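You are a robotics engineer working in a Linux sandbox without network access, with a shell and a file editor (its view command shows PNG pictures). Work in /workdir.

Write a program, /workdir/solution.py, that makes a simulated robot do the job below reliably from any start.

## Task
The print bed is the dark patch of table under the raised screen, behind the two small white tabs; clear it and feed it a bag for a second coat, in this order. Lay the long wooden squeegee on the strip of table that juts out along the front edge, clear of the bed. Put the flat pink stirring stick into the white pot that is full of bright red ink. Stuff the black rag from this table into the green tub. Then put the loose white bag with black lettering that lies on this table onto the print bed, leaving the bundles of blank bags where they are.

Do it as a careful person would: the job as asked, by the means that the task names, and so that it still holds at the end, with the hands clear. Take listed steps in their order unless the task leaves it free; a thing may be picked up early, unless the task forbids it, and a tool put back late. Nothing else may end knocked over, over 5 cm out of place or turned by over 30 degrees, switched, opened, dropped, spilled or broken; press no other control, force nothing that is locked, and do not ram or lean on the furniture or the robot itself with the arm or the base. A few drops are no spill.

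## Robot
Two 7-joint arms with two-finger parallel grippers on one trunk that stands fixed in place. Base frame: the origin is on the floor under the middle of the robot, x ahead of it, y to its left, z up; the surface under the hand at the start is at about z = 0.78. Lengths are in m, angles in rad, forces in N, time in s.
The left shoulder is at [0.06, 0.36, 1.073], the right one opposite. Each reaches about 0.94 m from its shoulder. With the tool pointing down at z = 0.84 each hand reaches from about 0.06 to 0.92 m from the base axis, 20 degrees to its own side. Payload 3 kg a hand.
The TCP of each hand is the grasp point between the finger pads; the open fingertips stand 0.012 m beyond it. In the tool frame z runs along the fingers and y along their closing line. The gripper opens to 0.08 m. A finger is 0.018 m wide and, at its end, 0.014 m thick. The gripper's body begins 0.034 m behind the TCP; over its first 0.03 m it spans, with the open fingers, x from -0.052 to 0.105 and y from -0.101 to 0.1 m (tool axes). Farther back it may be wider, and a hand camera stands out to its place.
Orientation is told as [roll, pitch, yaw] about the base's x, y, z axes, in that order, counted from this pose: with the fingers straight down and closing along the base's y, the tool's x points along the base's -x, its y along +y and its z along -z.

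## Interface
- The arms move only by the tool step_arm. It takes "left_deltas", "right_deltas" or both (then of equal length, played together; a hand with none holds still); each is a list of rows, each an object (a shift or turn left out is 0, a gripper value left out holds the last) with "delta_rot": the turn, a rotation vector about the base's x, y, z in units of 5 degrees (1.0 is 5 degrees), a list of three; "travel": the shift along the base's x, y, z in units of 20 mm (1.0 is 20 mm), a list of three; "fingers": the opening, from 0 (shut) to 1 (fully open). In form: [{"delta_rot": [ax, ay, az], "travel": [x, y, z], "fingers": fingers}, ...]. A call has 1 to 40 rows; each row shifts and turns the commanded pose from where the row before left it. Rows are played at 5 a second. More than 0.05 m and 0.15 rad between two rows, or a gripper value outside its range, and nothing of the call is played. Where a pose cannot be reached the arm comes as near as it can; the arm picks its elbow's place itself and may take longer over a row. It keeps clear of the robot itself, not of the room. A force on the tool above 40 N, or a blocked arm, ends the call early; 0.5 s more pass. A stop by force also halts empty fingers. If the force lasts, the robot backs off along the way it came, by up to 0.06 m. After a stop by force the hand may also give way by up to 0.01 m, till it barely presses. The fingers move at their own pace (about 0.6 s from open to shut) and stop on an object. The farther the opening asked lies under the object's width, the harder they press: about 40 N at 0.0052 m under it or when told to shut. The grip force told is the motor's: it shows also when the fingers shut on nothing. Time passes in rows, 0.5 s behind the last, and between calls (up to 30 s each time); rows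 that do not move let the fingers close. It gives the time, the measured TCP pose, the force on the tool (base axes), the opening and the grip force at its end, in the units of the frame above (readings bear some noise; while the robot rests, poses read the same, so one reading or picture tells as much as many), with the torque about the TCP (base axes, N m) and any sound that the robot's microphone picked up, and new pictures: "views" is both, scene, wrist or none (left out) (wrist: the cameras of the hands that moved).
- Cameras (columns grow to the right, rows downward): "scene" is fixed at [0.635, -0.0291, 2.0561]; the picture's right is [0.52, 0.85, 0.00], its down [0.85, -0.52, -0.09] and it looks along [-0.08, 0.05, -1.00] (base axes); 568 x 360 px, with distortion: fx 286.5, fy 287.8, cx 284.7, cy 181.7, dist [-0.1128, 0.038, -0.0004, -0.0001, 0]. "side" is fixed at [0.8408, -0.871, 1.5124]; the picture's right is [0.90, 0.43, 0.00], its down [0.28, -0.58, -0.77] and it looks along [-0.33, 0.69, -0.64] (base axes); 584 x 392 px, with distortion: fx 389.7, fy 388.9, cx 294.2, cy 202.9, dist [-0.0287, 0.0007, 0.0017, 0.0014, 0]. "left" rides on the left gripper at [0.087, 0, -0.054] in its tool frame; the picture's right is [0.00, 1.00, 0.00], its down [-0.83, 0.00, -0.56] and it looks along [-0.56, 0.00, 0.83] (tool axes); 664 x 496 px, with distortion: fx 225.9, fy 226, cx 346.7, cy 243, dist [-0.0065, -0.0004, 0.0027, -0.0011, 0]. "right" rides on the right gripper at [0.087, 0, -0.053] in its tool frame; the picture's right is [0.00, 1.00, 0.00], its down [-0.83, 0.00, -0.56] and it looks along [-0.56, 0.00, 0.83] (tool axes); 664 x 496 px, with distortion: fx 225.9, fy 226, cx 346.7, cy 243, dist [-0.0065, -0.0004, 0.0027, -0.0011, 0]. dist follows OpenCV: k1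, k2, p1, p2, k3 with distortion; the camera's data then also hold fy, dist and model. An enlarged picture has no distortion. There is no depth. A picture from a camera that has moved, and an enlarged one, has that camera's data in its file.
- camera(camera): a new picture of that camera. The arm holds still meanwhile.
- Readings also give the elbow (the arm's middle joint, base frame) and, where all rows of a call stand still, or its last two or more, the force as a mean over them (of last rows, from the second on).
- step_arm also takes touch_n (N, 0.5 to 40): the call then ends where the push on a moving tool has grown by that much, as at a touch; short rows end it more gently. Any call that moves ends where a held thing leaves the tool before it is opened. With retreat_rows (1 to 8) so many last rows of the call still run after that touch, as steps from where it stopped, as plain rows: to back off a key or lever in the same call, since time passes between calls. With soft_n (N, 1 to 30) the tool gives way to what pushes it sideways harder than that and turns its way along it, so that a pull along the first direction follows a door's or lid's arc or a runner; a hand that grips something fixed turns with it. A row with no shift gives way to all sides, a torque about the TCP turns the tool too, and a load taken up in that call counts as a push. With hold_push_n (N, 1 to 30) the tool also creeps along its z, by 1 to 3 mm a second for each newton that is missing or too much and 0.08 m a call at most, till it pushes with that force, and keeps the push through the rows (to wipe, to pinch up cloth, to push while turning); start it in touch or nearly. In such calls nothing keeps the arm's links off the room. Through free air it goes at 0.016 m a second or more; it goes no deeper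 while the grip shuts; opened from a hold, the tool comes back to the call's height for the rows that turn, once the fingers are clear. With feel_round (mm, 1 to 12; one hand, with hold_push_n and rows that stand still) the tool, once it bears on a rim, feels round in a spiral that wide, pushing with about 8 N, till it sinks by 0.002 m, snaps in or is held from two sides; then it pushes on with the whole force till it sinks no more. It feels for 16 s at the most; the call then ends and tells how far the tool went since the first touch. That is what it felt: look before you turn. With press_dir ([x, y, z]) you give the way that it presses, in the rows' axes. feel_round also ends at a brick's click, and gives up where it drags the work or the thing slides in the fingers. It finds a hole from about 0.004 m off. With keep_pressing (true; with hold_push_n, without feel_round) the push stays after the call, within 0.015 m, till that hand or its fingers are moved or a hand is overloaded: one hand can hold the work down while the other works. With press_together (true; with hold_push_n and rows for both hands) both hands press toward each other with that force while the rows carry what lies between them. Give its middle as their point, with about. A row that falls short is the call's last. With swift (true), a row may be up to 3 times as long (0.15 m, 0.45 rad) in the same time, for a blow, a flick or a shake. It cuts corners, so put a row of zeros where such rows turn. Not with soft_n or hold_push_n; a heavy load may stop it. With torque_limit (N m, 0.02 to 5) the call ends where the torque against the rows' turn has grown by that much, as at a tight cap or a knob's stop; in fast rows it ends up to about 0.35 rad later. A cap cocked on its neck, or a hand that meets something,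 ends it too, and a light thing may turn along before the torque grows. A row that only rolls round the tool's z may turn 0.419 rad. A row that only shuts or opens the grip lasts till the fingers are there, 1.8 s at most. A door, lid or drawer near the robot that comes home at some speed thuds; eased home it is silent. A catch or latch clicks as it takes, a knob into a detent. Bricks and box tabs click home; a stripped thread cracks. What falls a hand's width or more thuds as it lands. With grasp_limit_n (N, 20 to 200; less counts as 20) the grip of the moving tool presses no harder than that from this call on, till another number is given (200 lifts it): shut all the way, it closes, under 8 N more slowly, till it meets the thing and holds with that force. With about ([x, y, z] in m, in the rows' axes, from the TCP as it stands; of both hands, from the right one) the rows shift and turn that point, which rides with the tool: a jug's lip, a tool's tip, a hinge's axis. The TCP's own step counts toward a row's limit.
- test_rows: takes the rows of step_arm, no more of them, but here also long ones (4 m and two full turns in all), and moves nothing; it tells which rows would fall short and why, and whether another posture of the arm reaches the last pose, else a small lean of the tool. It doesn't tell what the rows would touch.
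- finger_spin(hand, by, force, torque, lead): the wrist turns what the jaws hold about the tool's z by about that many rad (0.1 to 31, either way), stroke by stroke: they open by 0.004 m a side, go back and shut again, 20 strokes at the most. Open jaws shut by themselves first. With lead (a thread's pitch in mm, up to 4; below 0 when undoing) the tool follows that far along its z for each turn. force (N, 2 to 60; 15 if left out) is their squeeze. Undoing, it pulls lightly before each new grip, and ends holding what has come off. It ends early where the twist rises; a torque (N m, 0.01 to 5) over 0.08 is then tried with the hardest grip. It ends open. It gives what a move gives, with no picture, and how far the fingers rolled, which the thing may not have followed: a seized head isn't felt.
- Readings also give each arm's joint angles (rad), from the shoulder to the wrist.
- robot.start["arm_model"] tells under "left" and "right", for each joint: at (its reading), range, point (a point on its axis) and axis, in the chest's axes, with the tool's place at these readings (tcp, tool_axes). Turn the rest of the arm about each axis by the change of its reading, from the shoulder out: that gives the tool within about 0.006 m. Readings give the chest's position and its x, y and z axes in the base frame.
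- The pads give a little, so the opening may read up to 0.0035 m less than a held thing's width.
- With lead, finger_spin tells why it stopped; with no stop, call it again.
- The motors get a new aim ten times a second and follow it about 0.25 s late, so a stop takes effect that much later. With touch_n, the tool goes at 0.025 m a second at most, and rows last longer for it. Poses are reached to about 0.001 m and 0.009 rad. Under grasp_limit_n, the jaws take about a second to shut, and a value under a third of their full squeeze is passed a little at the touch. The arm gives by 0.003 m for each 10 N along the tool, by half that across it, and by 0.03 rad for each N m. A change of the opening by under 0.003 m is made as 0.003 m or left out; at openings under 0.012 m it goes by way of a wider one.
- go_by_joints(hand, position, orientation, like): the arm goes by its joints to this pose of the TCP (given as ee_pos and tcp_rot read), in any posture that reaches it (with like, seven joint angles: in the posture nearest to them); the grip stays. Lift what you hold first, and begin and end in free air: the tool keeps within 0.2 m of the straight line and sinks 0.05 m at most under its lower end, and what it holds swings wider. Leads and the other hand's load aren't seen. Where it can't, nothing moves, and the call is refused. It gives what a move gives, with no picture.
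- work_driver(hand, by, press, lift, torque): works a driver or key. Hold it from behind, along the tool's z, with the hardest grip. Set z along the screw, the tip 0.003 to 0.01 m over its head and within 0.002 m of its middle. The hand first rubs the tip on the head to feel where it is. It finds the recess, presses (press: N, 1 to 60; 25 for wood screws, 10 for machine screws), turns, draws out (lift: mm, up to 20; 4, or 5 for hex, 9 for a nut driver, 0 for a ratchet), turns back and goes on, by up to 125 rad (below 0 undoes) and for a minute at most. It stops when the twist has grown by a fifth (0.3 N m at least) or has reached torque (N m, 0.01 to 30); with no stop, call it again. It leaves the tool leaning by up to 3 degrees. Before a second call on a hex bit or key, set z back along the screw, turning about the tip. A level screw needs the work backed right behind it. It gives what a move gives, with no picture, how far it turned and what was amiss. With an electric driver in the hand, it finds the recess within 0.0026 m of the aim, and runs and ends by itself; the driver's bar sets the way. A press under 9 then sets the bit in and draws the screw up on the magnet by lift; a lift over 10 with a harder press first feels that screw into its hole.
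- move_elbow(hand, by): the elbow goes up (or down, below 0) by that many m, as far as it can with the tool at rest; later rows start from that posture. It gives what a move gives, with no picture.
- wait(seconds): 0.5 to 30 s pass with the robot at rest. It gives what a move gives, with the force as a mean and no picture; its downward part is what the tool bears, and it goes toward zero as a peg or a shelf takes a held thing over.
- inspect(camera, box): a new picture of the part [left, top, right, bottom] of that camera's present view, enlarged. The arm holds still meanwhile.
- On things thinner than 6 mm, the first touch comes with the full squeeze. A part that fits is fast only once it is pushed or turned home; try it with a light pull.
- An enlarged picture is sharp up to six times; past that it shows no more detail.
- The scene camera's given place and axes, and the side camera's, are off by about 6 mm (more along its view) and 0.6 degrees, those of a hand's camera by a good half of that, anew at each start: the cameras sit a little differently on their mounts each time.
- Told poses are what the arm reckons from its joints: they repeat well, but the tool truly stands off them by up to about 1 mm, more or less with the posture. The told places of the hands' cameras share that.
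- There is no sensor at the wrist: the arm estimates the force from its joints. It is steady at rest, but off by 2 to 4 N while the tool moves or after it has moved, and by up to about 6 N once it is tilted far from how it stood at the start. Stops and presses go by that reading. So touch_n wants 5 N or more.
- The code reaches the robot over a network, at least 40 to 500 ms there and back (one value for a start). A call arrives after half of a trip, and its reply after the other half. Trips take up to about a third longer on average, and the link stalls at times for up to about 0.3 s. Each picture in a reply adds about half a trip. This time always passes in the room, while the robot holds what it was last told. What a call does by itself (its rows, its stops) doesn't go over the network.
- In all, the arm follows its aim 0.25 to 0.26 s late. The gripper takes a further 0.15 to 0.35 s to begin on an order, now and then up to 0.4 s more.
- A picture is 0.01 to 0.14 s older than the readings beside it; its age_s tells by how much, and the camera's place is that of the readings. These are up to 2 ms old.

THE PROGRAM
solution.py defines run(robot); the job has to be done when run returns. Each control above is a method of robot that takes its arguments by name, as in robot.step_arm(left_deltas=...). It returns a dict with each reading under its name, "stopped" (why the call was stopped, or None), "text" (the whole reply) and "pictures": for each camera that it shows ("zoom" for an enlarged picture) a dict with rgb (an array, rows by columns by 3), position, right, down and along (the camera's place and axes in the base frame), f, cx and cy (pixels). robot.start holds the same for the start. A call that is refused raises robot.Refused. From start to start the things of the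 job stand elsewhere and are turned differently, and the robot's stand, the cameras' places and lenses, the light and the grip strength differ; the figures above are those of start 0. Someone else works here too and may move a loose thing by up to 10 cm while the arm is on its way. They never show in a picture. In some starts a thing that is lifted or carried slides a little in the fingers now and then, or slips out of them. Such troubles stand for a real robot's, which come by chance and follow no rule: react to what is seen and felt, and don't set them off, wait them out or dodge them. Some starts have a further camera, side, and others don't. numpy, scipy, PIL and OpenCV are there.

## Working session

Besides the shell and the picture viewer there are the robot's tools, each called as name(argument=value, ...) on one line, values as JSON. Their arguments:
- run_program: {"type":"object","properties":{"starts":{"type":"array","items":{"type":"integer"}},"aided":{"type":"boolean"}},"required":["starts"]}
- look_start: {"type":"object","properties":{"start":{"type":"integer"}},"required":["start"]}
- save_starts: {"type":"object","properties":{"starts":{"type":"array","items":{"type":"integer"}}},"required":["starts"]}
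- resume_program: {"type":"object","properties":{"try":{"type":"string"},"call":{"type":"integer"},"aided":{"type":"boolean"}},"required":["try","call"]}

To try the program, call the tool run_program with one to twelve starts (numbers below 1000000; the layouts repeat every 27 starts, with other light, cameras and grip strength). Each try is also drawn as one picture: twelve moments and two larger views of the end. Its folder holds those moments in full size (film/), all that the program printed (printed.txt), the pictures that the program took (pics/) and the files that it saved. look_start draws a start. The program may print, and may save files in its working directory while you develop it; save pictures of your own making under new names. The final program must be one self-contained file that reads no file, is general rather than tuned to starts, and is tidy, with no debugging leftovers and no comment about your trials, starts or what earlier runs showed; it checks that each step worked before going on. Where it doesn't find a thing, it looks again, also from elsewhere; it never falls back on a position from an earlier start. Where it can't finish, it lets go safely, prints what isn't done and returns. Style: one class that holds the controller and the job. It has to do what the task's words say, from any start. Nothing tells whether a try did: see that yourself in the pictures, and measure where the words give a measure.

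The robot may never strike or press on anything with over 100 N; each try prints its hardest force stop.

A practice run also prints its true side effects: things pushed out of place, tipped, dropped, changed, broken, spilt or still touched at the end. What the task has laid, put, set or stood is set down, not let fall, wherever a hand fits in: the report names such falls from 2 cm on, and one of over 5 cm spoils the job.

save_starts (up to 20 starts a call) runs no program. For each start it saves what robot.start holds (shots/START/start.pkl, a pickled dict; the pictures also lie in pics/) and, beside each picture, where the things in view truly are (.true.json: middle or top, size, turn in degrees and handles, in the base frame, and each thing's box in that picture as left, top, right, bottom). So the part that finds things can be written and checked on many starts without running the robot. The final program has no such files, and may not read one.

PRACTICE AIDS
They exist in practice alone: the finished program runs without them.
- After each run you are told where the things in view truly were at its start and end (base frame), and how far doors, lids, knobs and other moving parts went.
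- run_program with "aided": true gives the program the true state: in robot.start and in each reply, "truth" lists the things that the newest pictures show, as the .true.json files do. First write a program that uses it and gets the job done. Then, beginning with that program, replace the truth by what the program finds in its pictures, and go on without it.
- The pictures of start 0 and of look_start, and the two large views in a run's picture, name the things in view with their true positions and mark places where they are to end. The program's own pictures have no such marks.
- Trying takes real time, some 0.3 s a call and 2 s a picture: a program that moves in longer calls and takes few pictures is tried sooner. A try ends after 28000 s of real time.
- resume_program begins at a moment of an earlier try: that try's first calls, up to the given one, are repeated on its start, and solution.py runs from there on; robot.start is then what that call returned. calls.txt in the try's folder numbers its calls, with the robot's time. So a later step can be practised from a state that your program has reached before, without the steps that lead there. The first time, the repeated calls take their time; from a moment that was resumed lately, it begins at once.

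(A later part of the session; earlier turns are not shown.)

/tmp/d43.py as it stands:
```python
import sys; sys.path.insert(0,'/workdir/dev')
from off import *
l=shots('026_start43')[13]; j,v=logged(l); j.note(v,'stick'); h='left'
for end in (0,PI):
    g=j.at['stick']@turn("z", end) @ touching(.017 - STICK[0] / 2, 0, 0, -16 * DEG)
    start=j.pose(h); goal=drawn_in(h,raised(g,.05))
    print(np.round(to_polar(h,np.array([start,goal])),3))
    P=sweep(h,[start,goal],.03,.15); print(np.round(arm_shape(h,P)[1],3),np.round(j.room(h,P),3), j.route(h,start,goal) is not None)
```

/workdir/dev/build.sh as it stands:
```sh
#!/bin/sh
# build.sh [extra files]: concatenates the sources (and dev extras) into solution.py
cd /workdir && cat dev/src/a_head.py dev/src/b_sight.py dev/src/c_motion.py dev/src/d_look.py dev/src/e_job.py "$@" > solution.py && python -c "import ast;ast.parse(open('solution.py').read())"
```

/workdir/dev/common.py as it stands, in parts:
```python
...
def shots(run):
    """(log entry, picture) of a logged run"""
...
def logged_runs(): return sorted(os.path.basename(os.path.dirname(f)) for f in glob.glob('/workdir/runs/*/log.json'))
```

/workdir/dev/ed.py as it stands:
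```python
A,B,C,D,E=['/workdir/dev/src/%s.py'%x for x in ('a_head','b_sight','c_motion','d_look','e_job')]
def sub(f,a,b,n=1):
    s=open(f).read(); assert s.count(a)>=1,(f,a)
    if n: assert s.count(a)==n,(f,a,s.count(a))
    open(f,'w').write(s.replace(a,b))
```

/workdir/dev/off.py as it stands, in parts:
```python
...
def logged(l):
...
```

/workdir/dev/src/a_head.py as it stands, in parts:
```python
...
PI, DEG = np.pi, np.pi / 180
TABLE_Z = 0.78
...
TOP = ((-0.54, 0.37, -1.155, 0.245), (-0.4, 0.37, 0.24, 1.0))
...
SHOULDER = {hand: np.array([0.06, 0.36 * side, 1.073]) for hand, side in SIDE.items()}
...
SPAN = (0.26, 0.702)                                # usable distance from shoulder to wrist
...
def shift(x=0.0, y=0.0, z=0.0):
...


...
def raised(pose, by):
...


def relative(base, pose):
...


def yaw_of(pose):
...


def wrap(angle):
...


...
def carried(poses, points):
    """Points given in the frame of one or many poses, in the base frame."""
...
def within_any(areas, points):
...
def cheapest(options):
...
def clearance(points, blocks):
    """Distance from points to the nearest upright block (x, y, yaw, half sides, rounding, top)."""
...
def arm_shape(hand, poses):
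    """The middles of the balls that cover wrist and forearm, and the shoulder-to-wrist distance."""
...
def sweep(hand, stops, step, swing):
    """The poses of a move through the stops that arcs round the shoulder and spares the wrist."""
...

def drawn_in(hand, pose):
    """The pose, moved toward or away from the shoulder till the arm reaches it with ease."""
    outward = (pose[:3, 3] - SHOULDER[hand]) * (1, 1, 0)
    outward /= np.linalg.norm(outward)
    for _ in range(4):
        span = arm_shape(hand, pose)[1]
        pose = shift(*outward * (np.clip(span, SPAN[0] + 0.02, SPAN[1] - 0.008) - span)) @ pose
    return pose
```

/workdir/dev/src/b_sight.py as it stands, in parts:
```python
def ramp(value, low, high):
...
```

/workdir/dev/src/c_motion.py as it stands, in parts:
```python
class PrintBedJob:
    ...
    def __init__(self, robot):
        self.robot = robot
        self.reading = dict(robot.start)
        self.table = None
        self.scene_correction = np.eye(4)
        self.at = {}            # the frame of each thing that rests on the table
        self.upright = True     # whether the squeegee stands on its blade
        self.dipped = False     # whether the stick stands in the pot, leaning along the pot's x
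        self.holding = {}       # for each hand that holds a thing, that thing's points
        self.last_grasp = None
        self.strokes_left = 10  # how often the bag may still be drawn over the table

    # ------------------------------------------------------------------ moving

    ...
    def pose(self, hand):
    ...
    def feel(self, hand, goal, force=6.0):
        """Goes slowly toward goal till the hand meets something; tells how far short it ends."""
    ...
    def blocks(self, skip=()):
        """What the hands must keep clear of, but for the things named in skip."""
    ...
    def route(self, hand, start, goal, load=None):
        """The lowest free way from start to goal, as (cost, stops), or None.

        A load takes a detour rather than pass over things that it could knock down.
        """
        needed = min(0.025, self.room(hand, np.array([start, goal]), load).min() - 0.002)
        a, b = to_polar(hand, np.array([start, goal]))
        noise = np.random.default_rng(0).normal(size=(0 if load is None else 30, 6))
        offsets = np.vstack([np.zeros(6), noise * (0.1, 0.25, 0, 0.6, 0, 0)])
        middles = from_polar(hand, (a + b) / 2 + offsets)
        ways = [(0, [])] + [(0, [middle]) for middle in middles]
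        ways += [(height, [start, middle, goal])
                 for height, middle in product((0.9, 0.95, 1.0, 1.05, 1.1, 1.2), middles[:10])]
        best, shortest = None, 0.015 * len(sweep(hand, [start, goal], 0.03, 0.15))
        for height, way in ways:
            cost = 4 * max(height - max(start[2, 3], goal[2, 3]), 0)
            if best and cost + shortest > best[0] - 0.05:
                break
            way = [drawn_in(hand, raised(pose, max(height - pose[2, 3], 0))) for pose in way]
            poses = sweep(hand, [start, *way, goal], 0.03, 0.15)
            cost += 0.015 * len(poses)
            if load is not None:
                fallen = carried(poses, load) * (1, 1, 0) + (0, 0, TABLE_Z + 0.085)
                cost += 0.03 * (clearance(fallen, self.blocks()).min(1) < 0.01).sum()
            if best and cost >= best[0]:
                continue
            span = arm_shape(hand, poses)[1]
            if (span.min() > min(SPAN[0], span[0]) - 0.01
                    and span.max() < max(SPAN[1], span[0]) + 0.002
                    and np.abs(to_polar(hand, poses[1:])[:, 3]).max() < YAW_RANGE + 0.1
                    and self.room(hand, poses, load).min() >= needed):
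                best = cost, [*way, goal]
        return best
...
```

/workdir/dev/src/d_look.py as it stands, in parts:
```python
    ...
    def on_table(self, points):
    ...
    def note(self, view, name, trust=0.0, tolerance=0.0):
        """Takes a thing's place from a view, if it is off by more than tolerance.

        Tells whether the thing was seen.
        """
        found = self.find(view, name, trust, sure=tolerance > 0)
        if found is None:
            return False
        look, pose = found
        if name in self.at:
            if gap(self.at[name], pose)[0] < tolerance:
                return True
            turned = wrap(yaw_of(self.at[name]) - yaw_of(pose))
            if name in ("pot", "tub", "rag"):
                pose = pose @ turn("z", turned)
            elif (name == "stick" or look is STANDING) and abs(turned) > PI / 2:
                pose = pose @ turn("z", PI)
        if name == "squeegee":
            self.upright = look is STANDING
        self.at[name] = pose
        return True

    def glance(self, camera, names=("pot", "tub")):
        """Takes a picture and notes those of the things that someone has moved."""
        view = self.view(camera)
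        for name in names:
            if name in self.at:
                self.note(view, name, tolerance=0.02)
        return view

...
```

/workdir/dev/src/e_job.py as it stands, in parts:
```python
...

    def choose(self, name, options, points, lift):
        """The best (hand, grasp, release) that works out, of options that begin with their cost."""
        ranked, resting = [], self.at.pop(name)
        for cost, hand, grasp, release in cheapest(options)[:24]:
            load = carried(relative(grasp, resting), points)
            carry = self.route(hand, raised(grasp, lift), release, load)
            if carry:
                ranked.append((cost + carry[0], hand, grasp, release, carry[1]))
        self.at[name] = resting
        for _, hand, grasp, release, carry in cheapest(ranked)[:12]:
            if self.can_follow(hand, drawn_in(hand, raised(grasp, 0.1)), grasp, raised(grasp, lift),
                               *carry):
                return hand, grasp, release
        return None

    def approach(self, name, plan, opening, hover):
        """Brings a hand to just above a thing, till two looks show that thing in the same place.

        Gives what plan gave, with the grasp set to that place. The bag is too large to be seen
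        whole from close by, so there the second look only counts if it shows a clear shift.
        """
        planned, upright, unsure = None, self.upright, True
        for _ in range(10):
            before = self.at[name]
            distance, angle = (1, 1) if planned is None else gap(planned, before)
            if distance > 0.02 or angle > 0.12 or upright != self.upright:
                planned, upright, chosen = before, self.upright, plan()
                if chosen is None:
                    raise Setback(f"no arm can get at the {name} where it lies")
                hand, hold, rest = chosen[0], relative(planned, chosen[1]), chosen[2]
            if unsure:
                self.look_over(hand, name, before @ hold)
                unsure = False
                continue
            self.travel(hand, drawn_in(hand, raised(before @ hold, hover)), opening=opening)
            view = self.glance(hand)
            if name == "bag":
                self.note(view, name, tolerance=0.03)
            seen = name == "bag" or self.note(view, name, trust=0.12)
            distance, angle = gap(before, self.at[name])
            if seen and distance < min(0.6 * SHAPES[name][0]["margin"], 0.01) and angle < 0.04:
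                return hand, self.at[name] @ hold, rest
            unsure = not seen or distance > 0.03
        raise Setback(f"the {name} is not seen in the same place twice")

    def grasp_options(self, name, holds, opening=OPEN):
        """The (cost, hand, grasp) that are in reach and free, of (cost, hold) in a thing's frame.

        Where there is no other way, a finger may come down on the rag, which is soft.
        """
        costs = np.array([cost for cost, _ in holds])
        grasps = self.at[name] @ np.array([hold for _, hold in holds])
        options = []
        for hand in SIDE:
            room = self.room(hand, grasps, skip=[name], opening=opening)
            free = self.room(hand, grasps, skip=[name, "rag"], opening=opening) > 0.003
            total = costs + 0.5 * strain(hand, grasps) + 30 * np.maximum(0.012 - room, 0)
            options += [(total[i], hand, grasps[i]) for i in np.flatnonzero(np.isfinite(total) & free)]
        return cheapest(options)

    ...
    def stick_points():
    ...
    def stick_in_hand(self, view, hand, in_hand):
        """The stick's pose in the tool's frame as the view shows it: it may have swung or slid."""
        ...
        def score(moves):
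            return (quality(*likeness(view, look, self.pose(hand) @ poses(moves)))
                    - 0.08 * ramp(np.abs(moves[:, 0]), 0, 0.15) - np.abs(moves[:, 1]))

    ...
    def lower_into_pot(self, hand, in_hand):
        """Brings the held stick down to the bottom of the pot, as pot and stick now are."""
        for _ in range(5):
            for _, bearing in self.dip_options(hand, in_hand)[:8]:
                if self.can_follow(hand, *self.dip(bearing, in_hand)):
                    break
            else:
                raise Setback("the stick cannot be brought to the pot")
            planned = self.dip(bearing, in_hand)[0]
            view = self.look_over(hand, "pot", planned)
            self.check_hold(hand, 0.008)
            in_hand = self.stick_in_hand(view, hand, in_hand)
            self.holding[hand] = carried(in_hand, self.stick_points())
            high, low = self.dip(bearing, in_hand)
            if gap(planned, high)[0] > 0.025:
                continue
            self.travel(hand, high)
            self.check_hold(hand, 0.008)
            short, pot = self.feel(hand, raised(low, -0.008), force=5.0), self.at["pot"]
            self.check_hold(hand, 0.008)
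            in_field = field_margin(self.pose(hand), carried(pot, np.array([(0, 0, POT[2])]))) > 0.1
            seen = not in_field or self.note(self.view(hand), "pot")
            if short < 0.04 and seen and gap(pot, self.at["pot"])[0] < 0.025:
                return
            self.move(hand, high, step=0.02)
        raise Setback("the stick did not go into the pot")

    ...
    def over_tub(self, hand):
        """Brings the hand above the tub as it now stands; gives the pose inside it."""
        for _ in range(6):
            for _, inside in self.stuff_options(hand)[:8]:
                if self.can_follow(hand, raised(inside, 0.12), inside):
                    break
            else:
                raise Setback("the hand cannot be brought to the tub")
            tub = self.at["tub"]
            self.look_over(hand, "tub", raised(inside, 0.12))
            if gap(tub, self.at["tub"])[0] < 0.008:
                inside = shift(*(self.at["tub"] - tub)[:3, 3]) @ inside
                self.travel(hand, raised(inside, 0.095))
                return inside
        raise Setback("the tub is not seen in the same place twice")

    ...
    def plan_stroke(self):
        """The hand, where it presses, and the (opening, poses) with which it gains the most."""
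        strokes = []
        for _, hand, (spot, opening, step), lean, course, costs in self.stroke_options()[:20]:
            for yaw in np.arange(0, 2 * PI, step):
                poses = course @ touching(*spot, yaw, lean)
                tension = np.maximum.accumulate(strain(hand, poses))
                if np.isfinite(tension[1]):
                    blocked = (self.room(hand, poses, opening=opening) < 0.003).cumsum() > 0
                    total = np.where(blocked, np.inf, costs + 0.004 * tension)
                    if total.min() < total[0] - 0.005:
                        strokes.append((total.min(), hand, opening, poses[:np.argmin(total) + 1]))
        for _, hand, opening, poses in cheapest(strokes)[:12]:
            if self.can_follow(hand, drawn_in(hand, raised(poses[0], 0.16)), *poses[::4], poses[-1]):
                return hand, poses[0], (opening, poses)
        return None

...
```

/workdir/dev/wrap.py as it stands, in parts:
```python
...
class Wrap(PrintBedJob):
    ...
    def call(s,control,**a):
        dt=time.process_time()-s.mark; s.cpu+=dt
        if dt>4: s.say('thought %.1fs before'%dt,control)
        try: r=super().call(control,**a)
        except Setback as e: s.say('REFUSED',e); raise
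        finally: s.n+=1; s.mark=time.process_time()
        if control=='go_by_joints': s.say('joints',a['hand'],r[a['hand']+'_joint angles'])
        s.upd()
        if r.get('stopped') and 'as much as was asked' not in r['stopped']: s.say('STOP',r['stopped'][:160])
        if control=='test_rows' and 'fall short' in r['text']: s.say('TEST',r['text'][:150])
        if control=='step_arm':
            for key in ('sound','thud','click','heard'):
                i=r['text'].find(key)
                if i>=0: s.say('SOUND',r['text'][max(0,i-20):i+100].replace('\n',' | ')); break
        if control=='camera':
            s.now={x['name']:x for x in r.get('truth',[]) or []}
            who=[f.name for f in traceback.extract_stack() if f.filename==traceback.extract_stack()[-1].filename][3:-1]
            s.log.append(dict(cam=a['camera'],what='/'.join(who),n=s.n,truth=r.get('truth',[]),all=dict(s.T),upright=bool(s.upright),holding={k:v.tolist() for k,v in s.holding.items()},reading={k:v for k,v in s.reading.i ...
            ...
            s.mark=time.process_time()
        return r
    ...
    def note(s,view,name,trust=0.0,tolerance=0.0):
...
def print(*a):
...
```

View /workdir/out/m2.png

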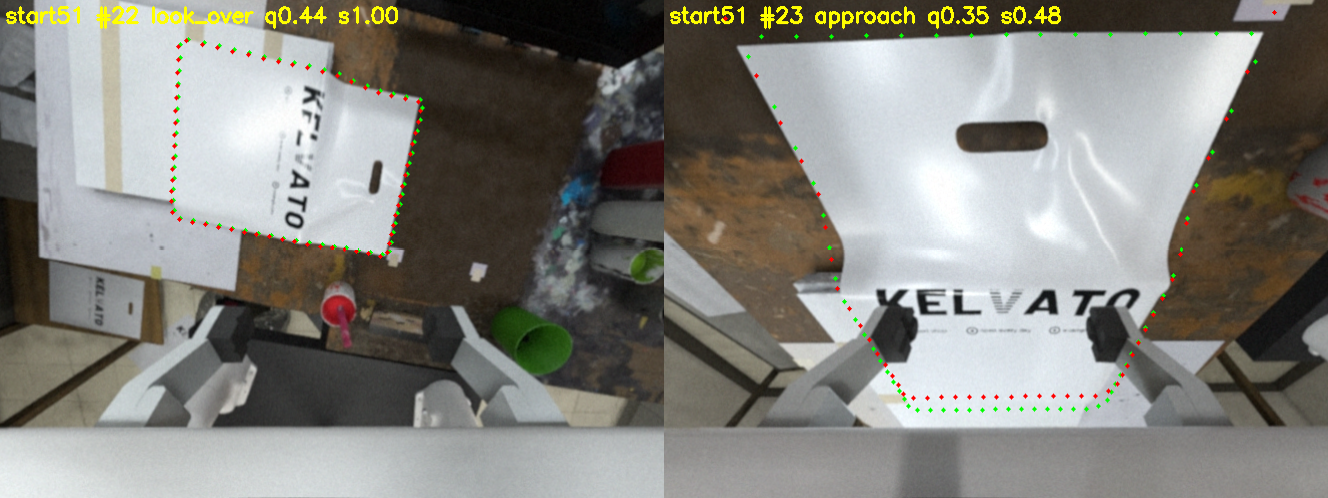

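View /workdir/out/m.png

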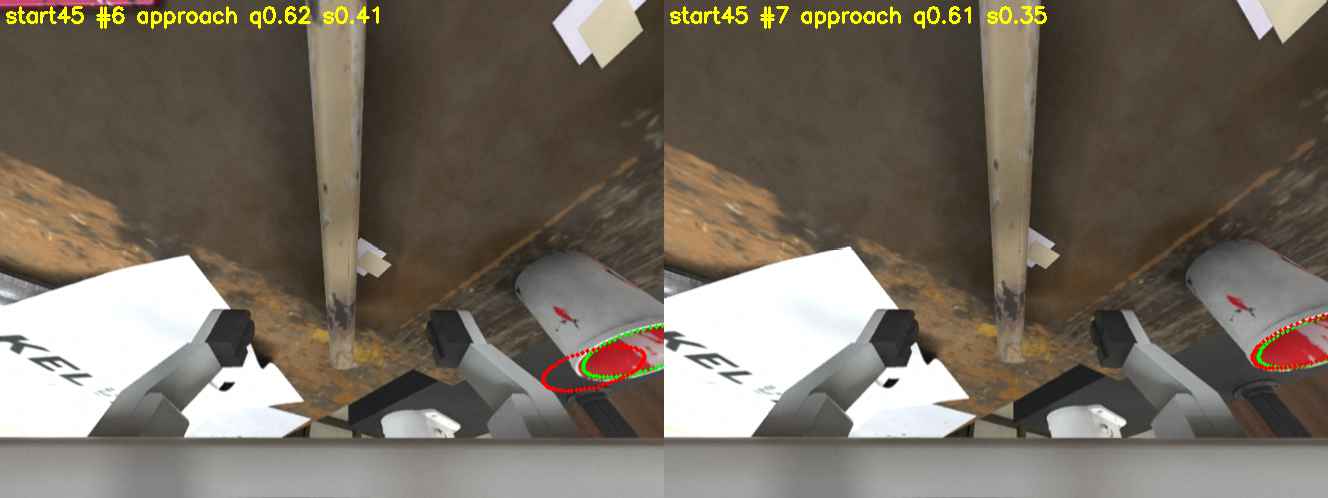

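```bash
cd /workdir/dev; PYTHONPATH=. python - <<'E'
from ed import *
s=open(A).read()
a=s.index("def drawn_in(")
s=s[:a]+'''def drawn_in(hand, poses):
    """Poses, moved toward or away from the shoulder till the arm reaches them with ease."""
    poses = poses.copy()
    outward = (poses[..., :3, 3] - SHOULDER[hand]) * (1, 1, 0)
    outward /= np.linalg.norm(outward, axis=-1, keepdims=True)
    for _ in range(4):
        span = arm_shape(hand, poses)[1][..., None]
        poses[..., :3, 3] += outward * (np.clip(span, SPAN[0] + 0.02, SPAN[1] - 0.008) - span)
    return poses


'''
open(A,'w').write(s)
sub(C,'''            way = [drawn_in(hand, raised(pose, max(height - pose[2, 3], 0))) for pose in way]
''','''            way = [raised(pose, max(height - pose[2, 3], 0)) for pose in way]
            way = drawn_in(hand, sweep(hand, [start, *way, goal], 0.18, 0.55))[1:-1]
''')
sub(C,"size=(0 if load is None else 30, 6)","size=(0 if load is None else 24, 6)")
sub(C,"middles[:10])]","middles[:8])]")
sub(D,'''            turned = wrap(yaw_of(self.at[name]) - yaw_of(pose))
''','''            turned = wrap(yaw_of(self.at[name]) - yaw_of(pose))
            if name == "bag" and abs(turned) > PI / 2:
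                return False
''')
sub(D,"self.note(view, name, tolerance=0.02)","self.note(view, name, trust=0.12, tolerance=0.02)")
sub(E,"self.note(view, name, tolerance=0.03)","self.note(view, name, trust=0.12, tolerance=0.03)")
sub(E,'''                    - 0.08 * ramp(np.abs(moves[:, 0]), 0, 0.15) - np.abs(moves[:, 1]))''','''                    - 0.08 * ramp(np.abs(moves[:, 0]), 0, 0.15) - 5 * np.abs(moves[:, 1]))''')
sub(E,"self.feel(hand, raised(low, -0.008), force=5.0)","self.feel(hand, raised(low, -0.018), force=5.0)")
sub(E,"if short < 0.04 and seen","if short < 0.05 and seen")
sub(E,'''        for _ in range(6):
            try:
                if step():''','''        for _ in range(8):
            try:
                if step():''')
sub(E,"in cheapest(options)[:24]:","in cheapest(options)[:20]:")
E
cat > b2.py <<'E'
"""stick_in_hand on all logged pictures"""
from off import *
for run in logged_runs():
    if run<'021': continue
    for i,l in enumerate(shots(run)):
        if 'lower_into_pot/look_over' not in l['what'] or not l['holding']: continue
        j,v=logged(l); h=l['cam']; P=j.holding[h]; Q=j.stick_points()
        R=Rotation.align_vectors(P-P.mean(0),Q-Q.mean(0))[0].as_matrix(); ih=np.eye(4); ih[:3,:3]=R; ih[:3,3]=P.mean(0)-R@Q.mean(0)
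        x=[x for x in l['truth'] if 'stirrer' in x['name']]
        if not x: continue
        out=[]
        for sl in (0,.012,-.012):
            r=j.stick_in_hand(v,h,ih@shift(sl)); out.append('%.3f'%np.linalg.norm((j.pose(h)@r@shift(z=.0035))[:3,3]-x[0]['centre']))
        print(run,i+1,'was %.3f'%np.linalg.norm((j.pose(h)@ih@shift(z=.0035))[:3,3]-x[0]['centre']),out,np.round(ih[:3,3],3))
E
python b2.py; python /tmp/d43.py | tail -8
```

```text
021_start10 11 was 0.005 ['0.002', '0.002', '0.010'] [0.051 0.    0.047]
021_start11 11 was 0.002 ['0.004', '0.008', '0.004'] [0.05  0.    0.049]
021_start21 11 was 0.005 ['0.005', '0.002', '0.011'] [0.051 0.    0.047]
021_start26 11 was 0.003 ['0.004', '0.004', '0.004'] [0.051 0.    0.048]
022_start31 12 was 0.001 ['0.003', '0.002', '0.002'] [ 0.052 -0.001  0.048]
022_start32 12 was 0.001 ['0.003', '0.005', '0.004'] [0.051 0.    0.047]
022_start33 12 was 0.002 ['0.004', '0.003', '0.004'] [0.051 0.001 0.047]
022_start35 12 was 0.004 ['0.005', '0.004', '0.016'] [-0.062 -0.     0.033]
022_start36 15 was 0.003 ['0.006', '0.006', '0.005'] [0.051 0.    0.048]
022_start40 14 was 0.001 ['0.002', '0.032', '0.002'] [ 0.04  -0.     0.041]
026_start41 11 was 0.005 ['0.003', '0.003', '0.002'] [0.051 0.    0.047]
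026_start42 11 was 0.001 ['0.005', '0.004', '0.005'] [0.047 0.    0.052]
026_start43 26 was 0.002 ['0.006', '0.007', '0.006'] [-0.061  0.     0.033]
026_start44 12 was 0.003 ['0.003', '0.003', '0.003'] [ 0.052 -0.     0.046]
026_start45 16 was 0.004 ['0.003', '0.003', '0.003'] [ 0.051 -0.     0.048]
026_start46 14 was 0.002 ['0.003', '0.004', '0.003'] [0.05  0.001 0.047]
026_start47 20 was 0.004 ['0.003', '0.003', '0.003'] [ 0.05  -0.     0.048]
026_start51 12 was 0.006 ['0.005', '0.005', '0.005'] [0.051 0.    0.048]
[[ 0.807 -0.544 -0.118 -1.288 -0.009  0.398]
 [ 0.778 -0.422 -0.228  0.32   0.    -0.279]]
[0.689 0.698 0.706 0.711 0.714 0.714 0.712 0.707 0.7   0.691 0.68  0.668
 0.656 0.644] [0.165 0.158 0.146 0.134 0.123 0.113 0.104 0.096 0.088 0.079 0.071 0.063
 0.057 0.051] True
[[ 0.807 -0.544 -0.118 -1.288 -0.009  0.398]
 [ 0.726 -0.49  -0.228 -2.753  0.    -0.279]]
[0.689 0.678 0.67  0.666 0.665 0.666 0.67  0.675 0.68  0.686 0.691 0.694] [0.165 0.153 0.142 0.13  0.119 0.108 0.097 0.086 0.075 0.065 0.054 0.044] True
```

```bash
cd /workdir/dev; PYTHONPATH=. python - <<'E'
from ed import *
sub(C,'''        A load takes a detour rather than pass over things that it could knock down.
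''','''        A load takes a detour rather than pass over the floor or over things it could knock down.
''')
sub(C,'''                fallen = carried(poses, load) * (1, 1, 0) + (0, 0, TABLE_Z + 0.085)
                cost += 0.03 * (clearance(fallen, self.blocks()).min(1) < 0.01).sum()
''','''                below = carried(poses, load) * (1, 1, 0) + (0, 0, TABLE_Z + 0.035)
                risky = (clearance(below, self.blocks()) < 0.005) | ~within_any(TOP, self.on_table(below))
                cost += 0.03 * risky.any(1).sum()
''')
sub(C,'''        self.last_grasp = None
''','''        self.last_grasp = None
        self.aim = None         # the pose that a hand was last sent to take or press a thing in
        self.failed_aims = []
''')
sub(E,'''    def choose(self, name, options, points, lift):''','''    def misgivings(self, poses):
        """For each pose, how often a try that aimed at about the same one has gone wrong."""
        return sum((np.abs(poses - aim) * (1, 1, 1, 8)).max((-1, -2)) < 0.35
                   for aim in self.failed_aims)

    def choose(self, name, options, points, lift):''')
sub(E,'''                hand, hold, rest = chosen[0], relative(planned, chosen[1]), chosen[2]
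''','''                hand, self.aim, rest = chosen
                hold = relative(planned, self.aim)
''')
sub(E,'''        costs = np.array([cost for cost, _ in holds])
        grasps = self.at[name] @ np.array([hold for _, hold in holds])
''','''        grasps = self.at[name] @ np.array([hold for _, hold in holds])
        costs = np.array([cost for cost, _ in holds]) + 0.25 * self.misgivings(grasps)
''')
sub(E,'''                        strokes.append((total.min(), hand, opening, poses[:np.argmin(total) + 1]))
''','''                        strokes.append((total.min() + 0.02 * self.misgivings(poses[0]), hand, opening,
                                        poses[:np.argmin(total) + 1]))
''')
sub(E,'''        for _ in range(8):
            try:
                if step():
                    return True
            except Setback as setback:
                print(f"{what}: {setback}")
''','''        for _ in range(8):
            self.aim = None
            try:
                if step():
                    return True
            except Setback as setback:
                print(f"{what}: {setback}")
                if self.aim is not None:
                    self.failed_aims.append(self.aim)
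''')
E
sed -i 's/if dt>4: s.say/if dt>9: s.say/' wrap.py
(timeout 550 python p3.py "range(14)" 3 > /tmp/a.txt &) ; timeout 550 python p3.py "range(14,27)" 3 > /tmp/b.txt; sleep 20; cat /tmp/a.txt /tmp/b.txt | cut -c1-190
```

```text
0 tub 11s sq r r0.59>0.30 [-0.46 -0.45] | st r r0.75>0.35 x-0.068 lean30 room0.006 | rag r r0.65>0.40 off0.000 lean0 z0.863
1 squeegee 12s sq r r0.64>0.44 [-0.41 -0.57] | st l r0.81>0.53 x0.068 lean30 room0.033 | rag r r0.65>0.40 off0.000 lean0 z0.863
2 stick 10s sq l r0.63>0.61 [-0.42 -0.09] | st r r0.74>0.47 x0.068 lean30 room0.033 | rag r r0.65>0.24 off0.000 lean0 z0.892
3 squeegee 13s sq r r0.53>0.49 [-0.41 -0.69] | st r r0.71>0.30 x-0.055 lean30 room0.011 | rag r r0.65>0.35 off0.000 lean0 z0.870
4 squeegee 6s sq l r0.71>0.64 [-0.42 -0.05] | st r r0.84>0.44 x-0.068 lean30 room0.033 | rag r r0.70>0.43 off0.000 lean0 z0.863
5 pot 5s sq l r0.70>0.68 [-0.42 -0.09] | st r r0.80>0.49 x0.068 lean30 room0.033 | rag r r0.70>0.37 off0.000 lean0 z0.866
6 squeegee 9s sq r r0.63>0.34 [-0.42 -0.37] | st r r0.78>0.38 x0.068 lean30 room0.019 | rag r r0.65>0.29 off0.000 lean0 z0.875
7 tub 6s sq l r0.85>0.86 [-0.41 -0.37] | st r r0.78>0.30 x0.068 lean30 room0.033 | rag r r0.65>0.37 off0.000 lean0 z0.866
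8 stick 7s sq r r0.68>0.33 [-0.42 -0.17] | st r r0.71>0.37 x0.068 lean30 room0.033 | rag r r0.70>0.37 off0.020 lean0 z0.866
9 squeegee 8s sq r r0.52>0.39 [-0.46 -0.57] | st r r0.79>0.46 x-0.068 lean30 room0.014 | rag r r0.65>0.25 off0.000 lean0 z0.882
10 stick 7s sq l r0.62>0.74 [-0.41 -0.33] | st l r0.69>0.22 x0.068 lean30 room0.033 | rag l r0.79>0.47 off0.000 lean15 z0.863
11 pot 10s sq r r0.65>0.38 [-0.45  0.03] | st l r0.82>0.57 x0.068 lean30 room0.033 | rag r r0.65>0.39 off0.000 lean0 z0.863
12 rag 8s sq r r0.56>0.37 [-0.39 -0.37] | st r r0.77>0.33 x0.068 lean30 room0.026 | rag r r0.59>0.21 off0.000 lean0 z0.892
13 tub 11s sq r r0.86>0.37 [-0.46 -0.45] | st r r0.78>0.37 x0.055 lean30 room0.012 | rag r r0.70>0.40 off0.000 lean0 z0.863
14 tub 12s sq r r0.72>0.34 [-0.46 -0.45] | st r r0.84>0.42 x-0.068 lean30 room0.033 | rag r r0.70>0.34 off0.000 lean0 z0.870
15 squeegee 9s sq l r0.70>0.41 [-0.41  0.03] | st l r0.84>0.44 x-0.068 lean36 room0.026 | rag r r0.67>0.32 off0.000 lean0 z0.875
16 stick 8s sq r r0.71>0.34 [-0.42 -0.13] | st r r0.79>0.43 x-0.068 lean30 room0.033 | rag r r0.70>0.44 off0.000 lean0 z0.863
17 squeegee 8s sq l r0.63>0.65 [-0.46 -0.05] | st r r0.84>0.42 x0.068 lean30 room0.033 | rag r r0.65>0.40 off0.000 lean0 z0.863
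18 squeegee 12s sq r r0.64>0.47 [-0.41 -0.61] | st r r0.75>0.30 x-0.068 lean30 room0.033 | rag r r0.65>0.36 off0.000 lean0 z0.866
19 pot 9s sq r r0.68>0.29 [-0.46 -0.17] | st r r0.75>0.44 x-0.068 lean30 room0.033 | rag r r0.70>0.41 off0.000 lean0 z0.863
20 squeegee 9s sq r r0.60>0.39 [-0.46 -0.57] | st r r0.80>0.43 x-0.068 lean30 room0.033 | rag r r0.65>0.25 off0.000 lean0 z0.882
21 tub 9s sq r r0.63>0.46 [-0.41 -0.65] | st r r0.79>0.34 x-0.068 lean30 room0.033 | rag r r0.65>0.31 off0.000 lean0 z0.875
22 stick 9s sq r r0.75>0.27 [-0.42 -0.37] | st l r0.77>0.25 x0.068 lean16 room0.019 | rag r r0.67>0.46 off0.000 lean0 z0.863
23 squeegee 8s sq r r0.68>0.47 [-0.41 -0.53] | st r r0.70>0.34 x-0.068 lean30 room0.033 | rag r r0.70>0.32 off0.000 lean0 z0.875
24 tub 3s sq r r0.49>0.30 [-0.42 -0.05] | st r r0.84>0.48 x-0.068 lean30 room0.033 | rag r r0.65>0.34 off0.000 lean0 z0.870
25 pot 9s sq l r0.57>0.80 [-0.38 -0.49] | st l r0.80>0.34 x-0.068 lean30 room0.033 | rag r r0.71>0.42 off0.000 lean0 z0.863
26 rag 8s sq r r0.64>0.35 [-0.46 -0.13] | st r r0.81>0.50 x-0.068 lean30 room0.033 | rag r r0.69>0.45 off0.000 lean0 z0.863
```

```bash
cd /workdir; dev/build.sh dev/wrap.py
```

```text
(no output)
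```

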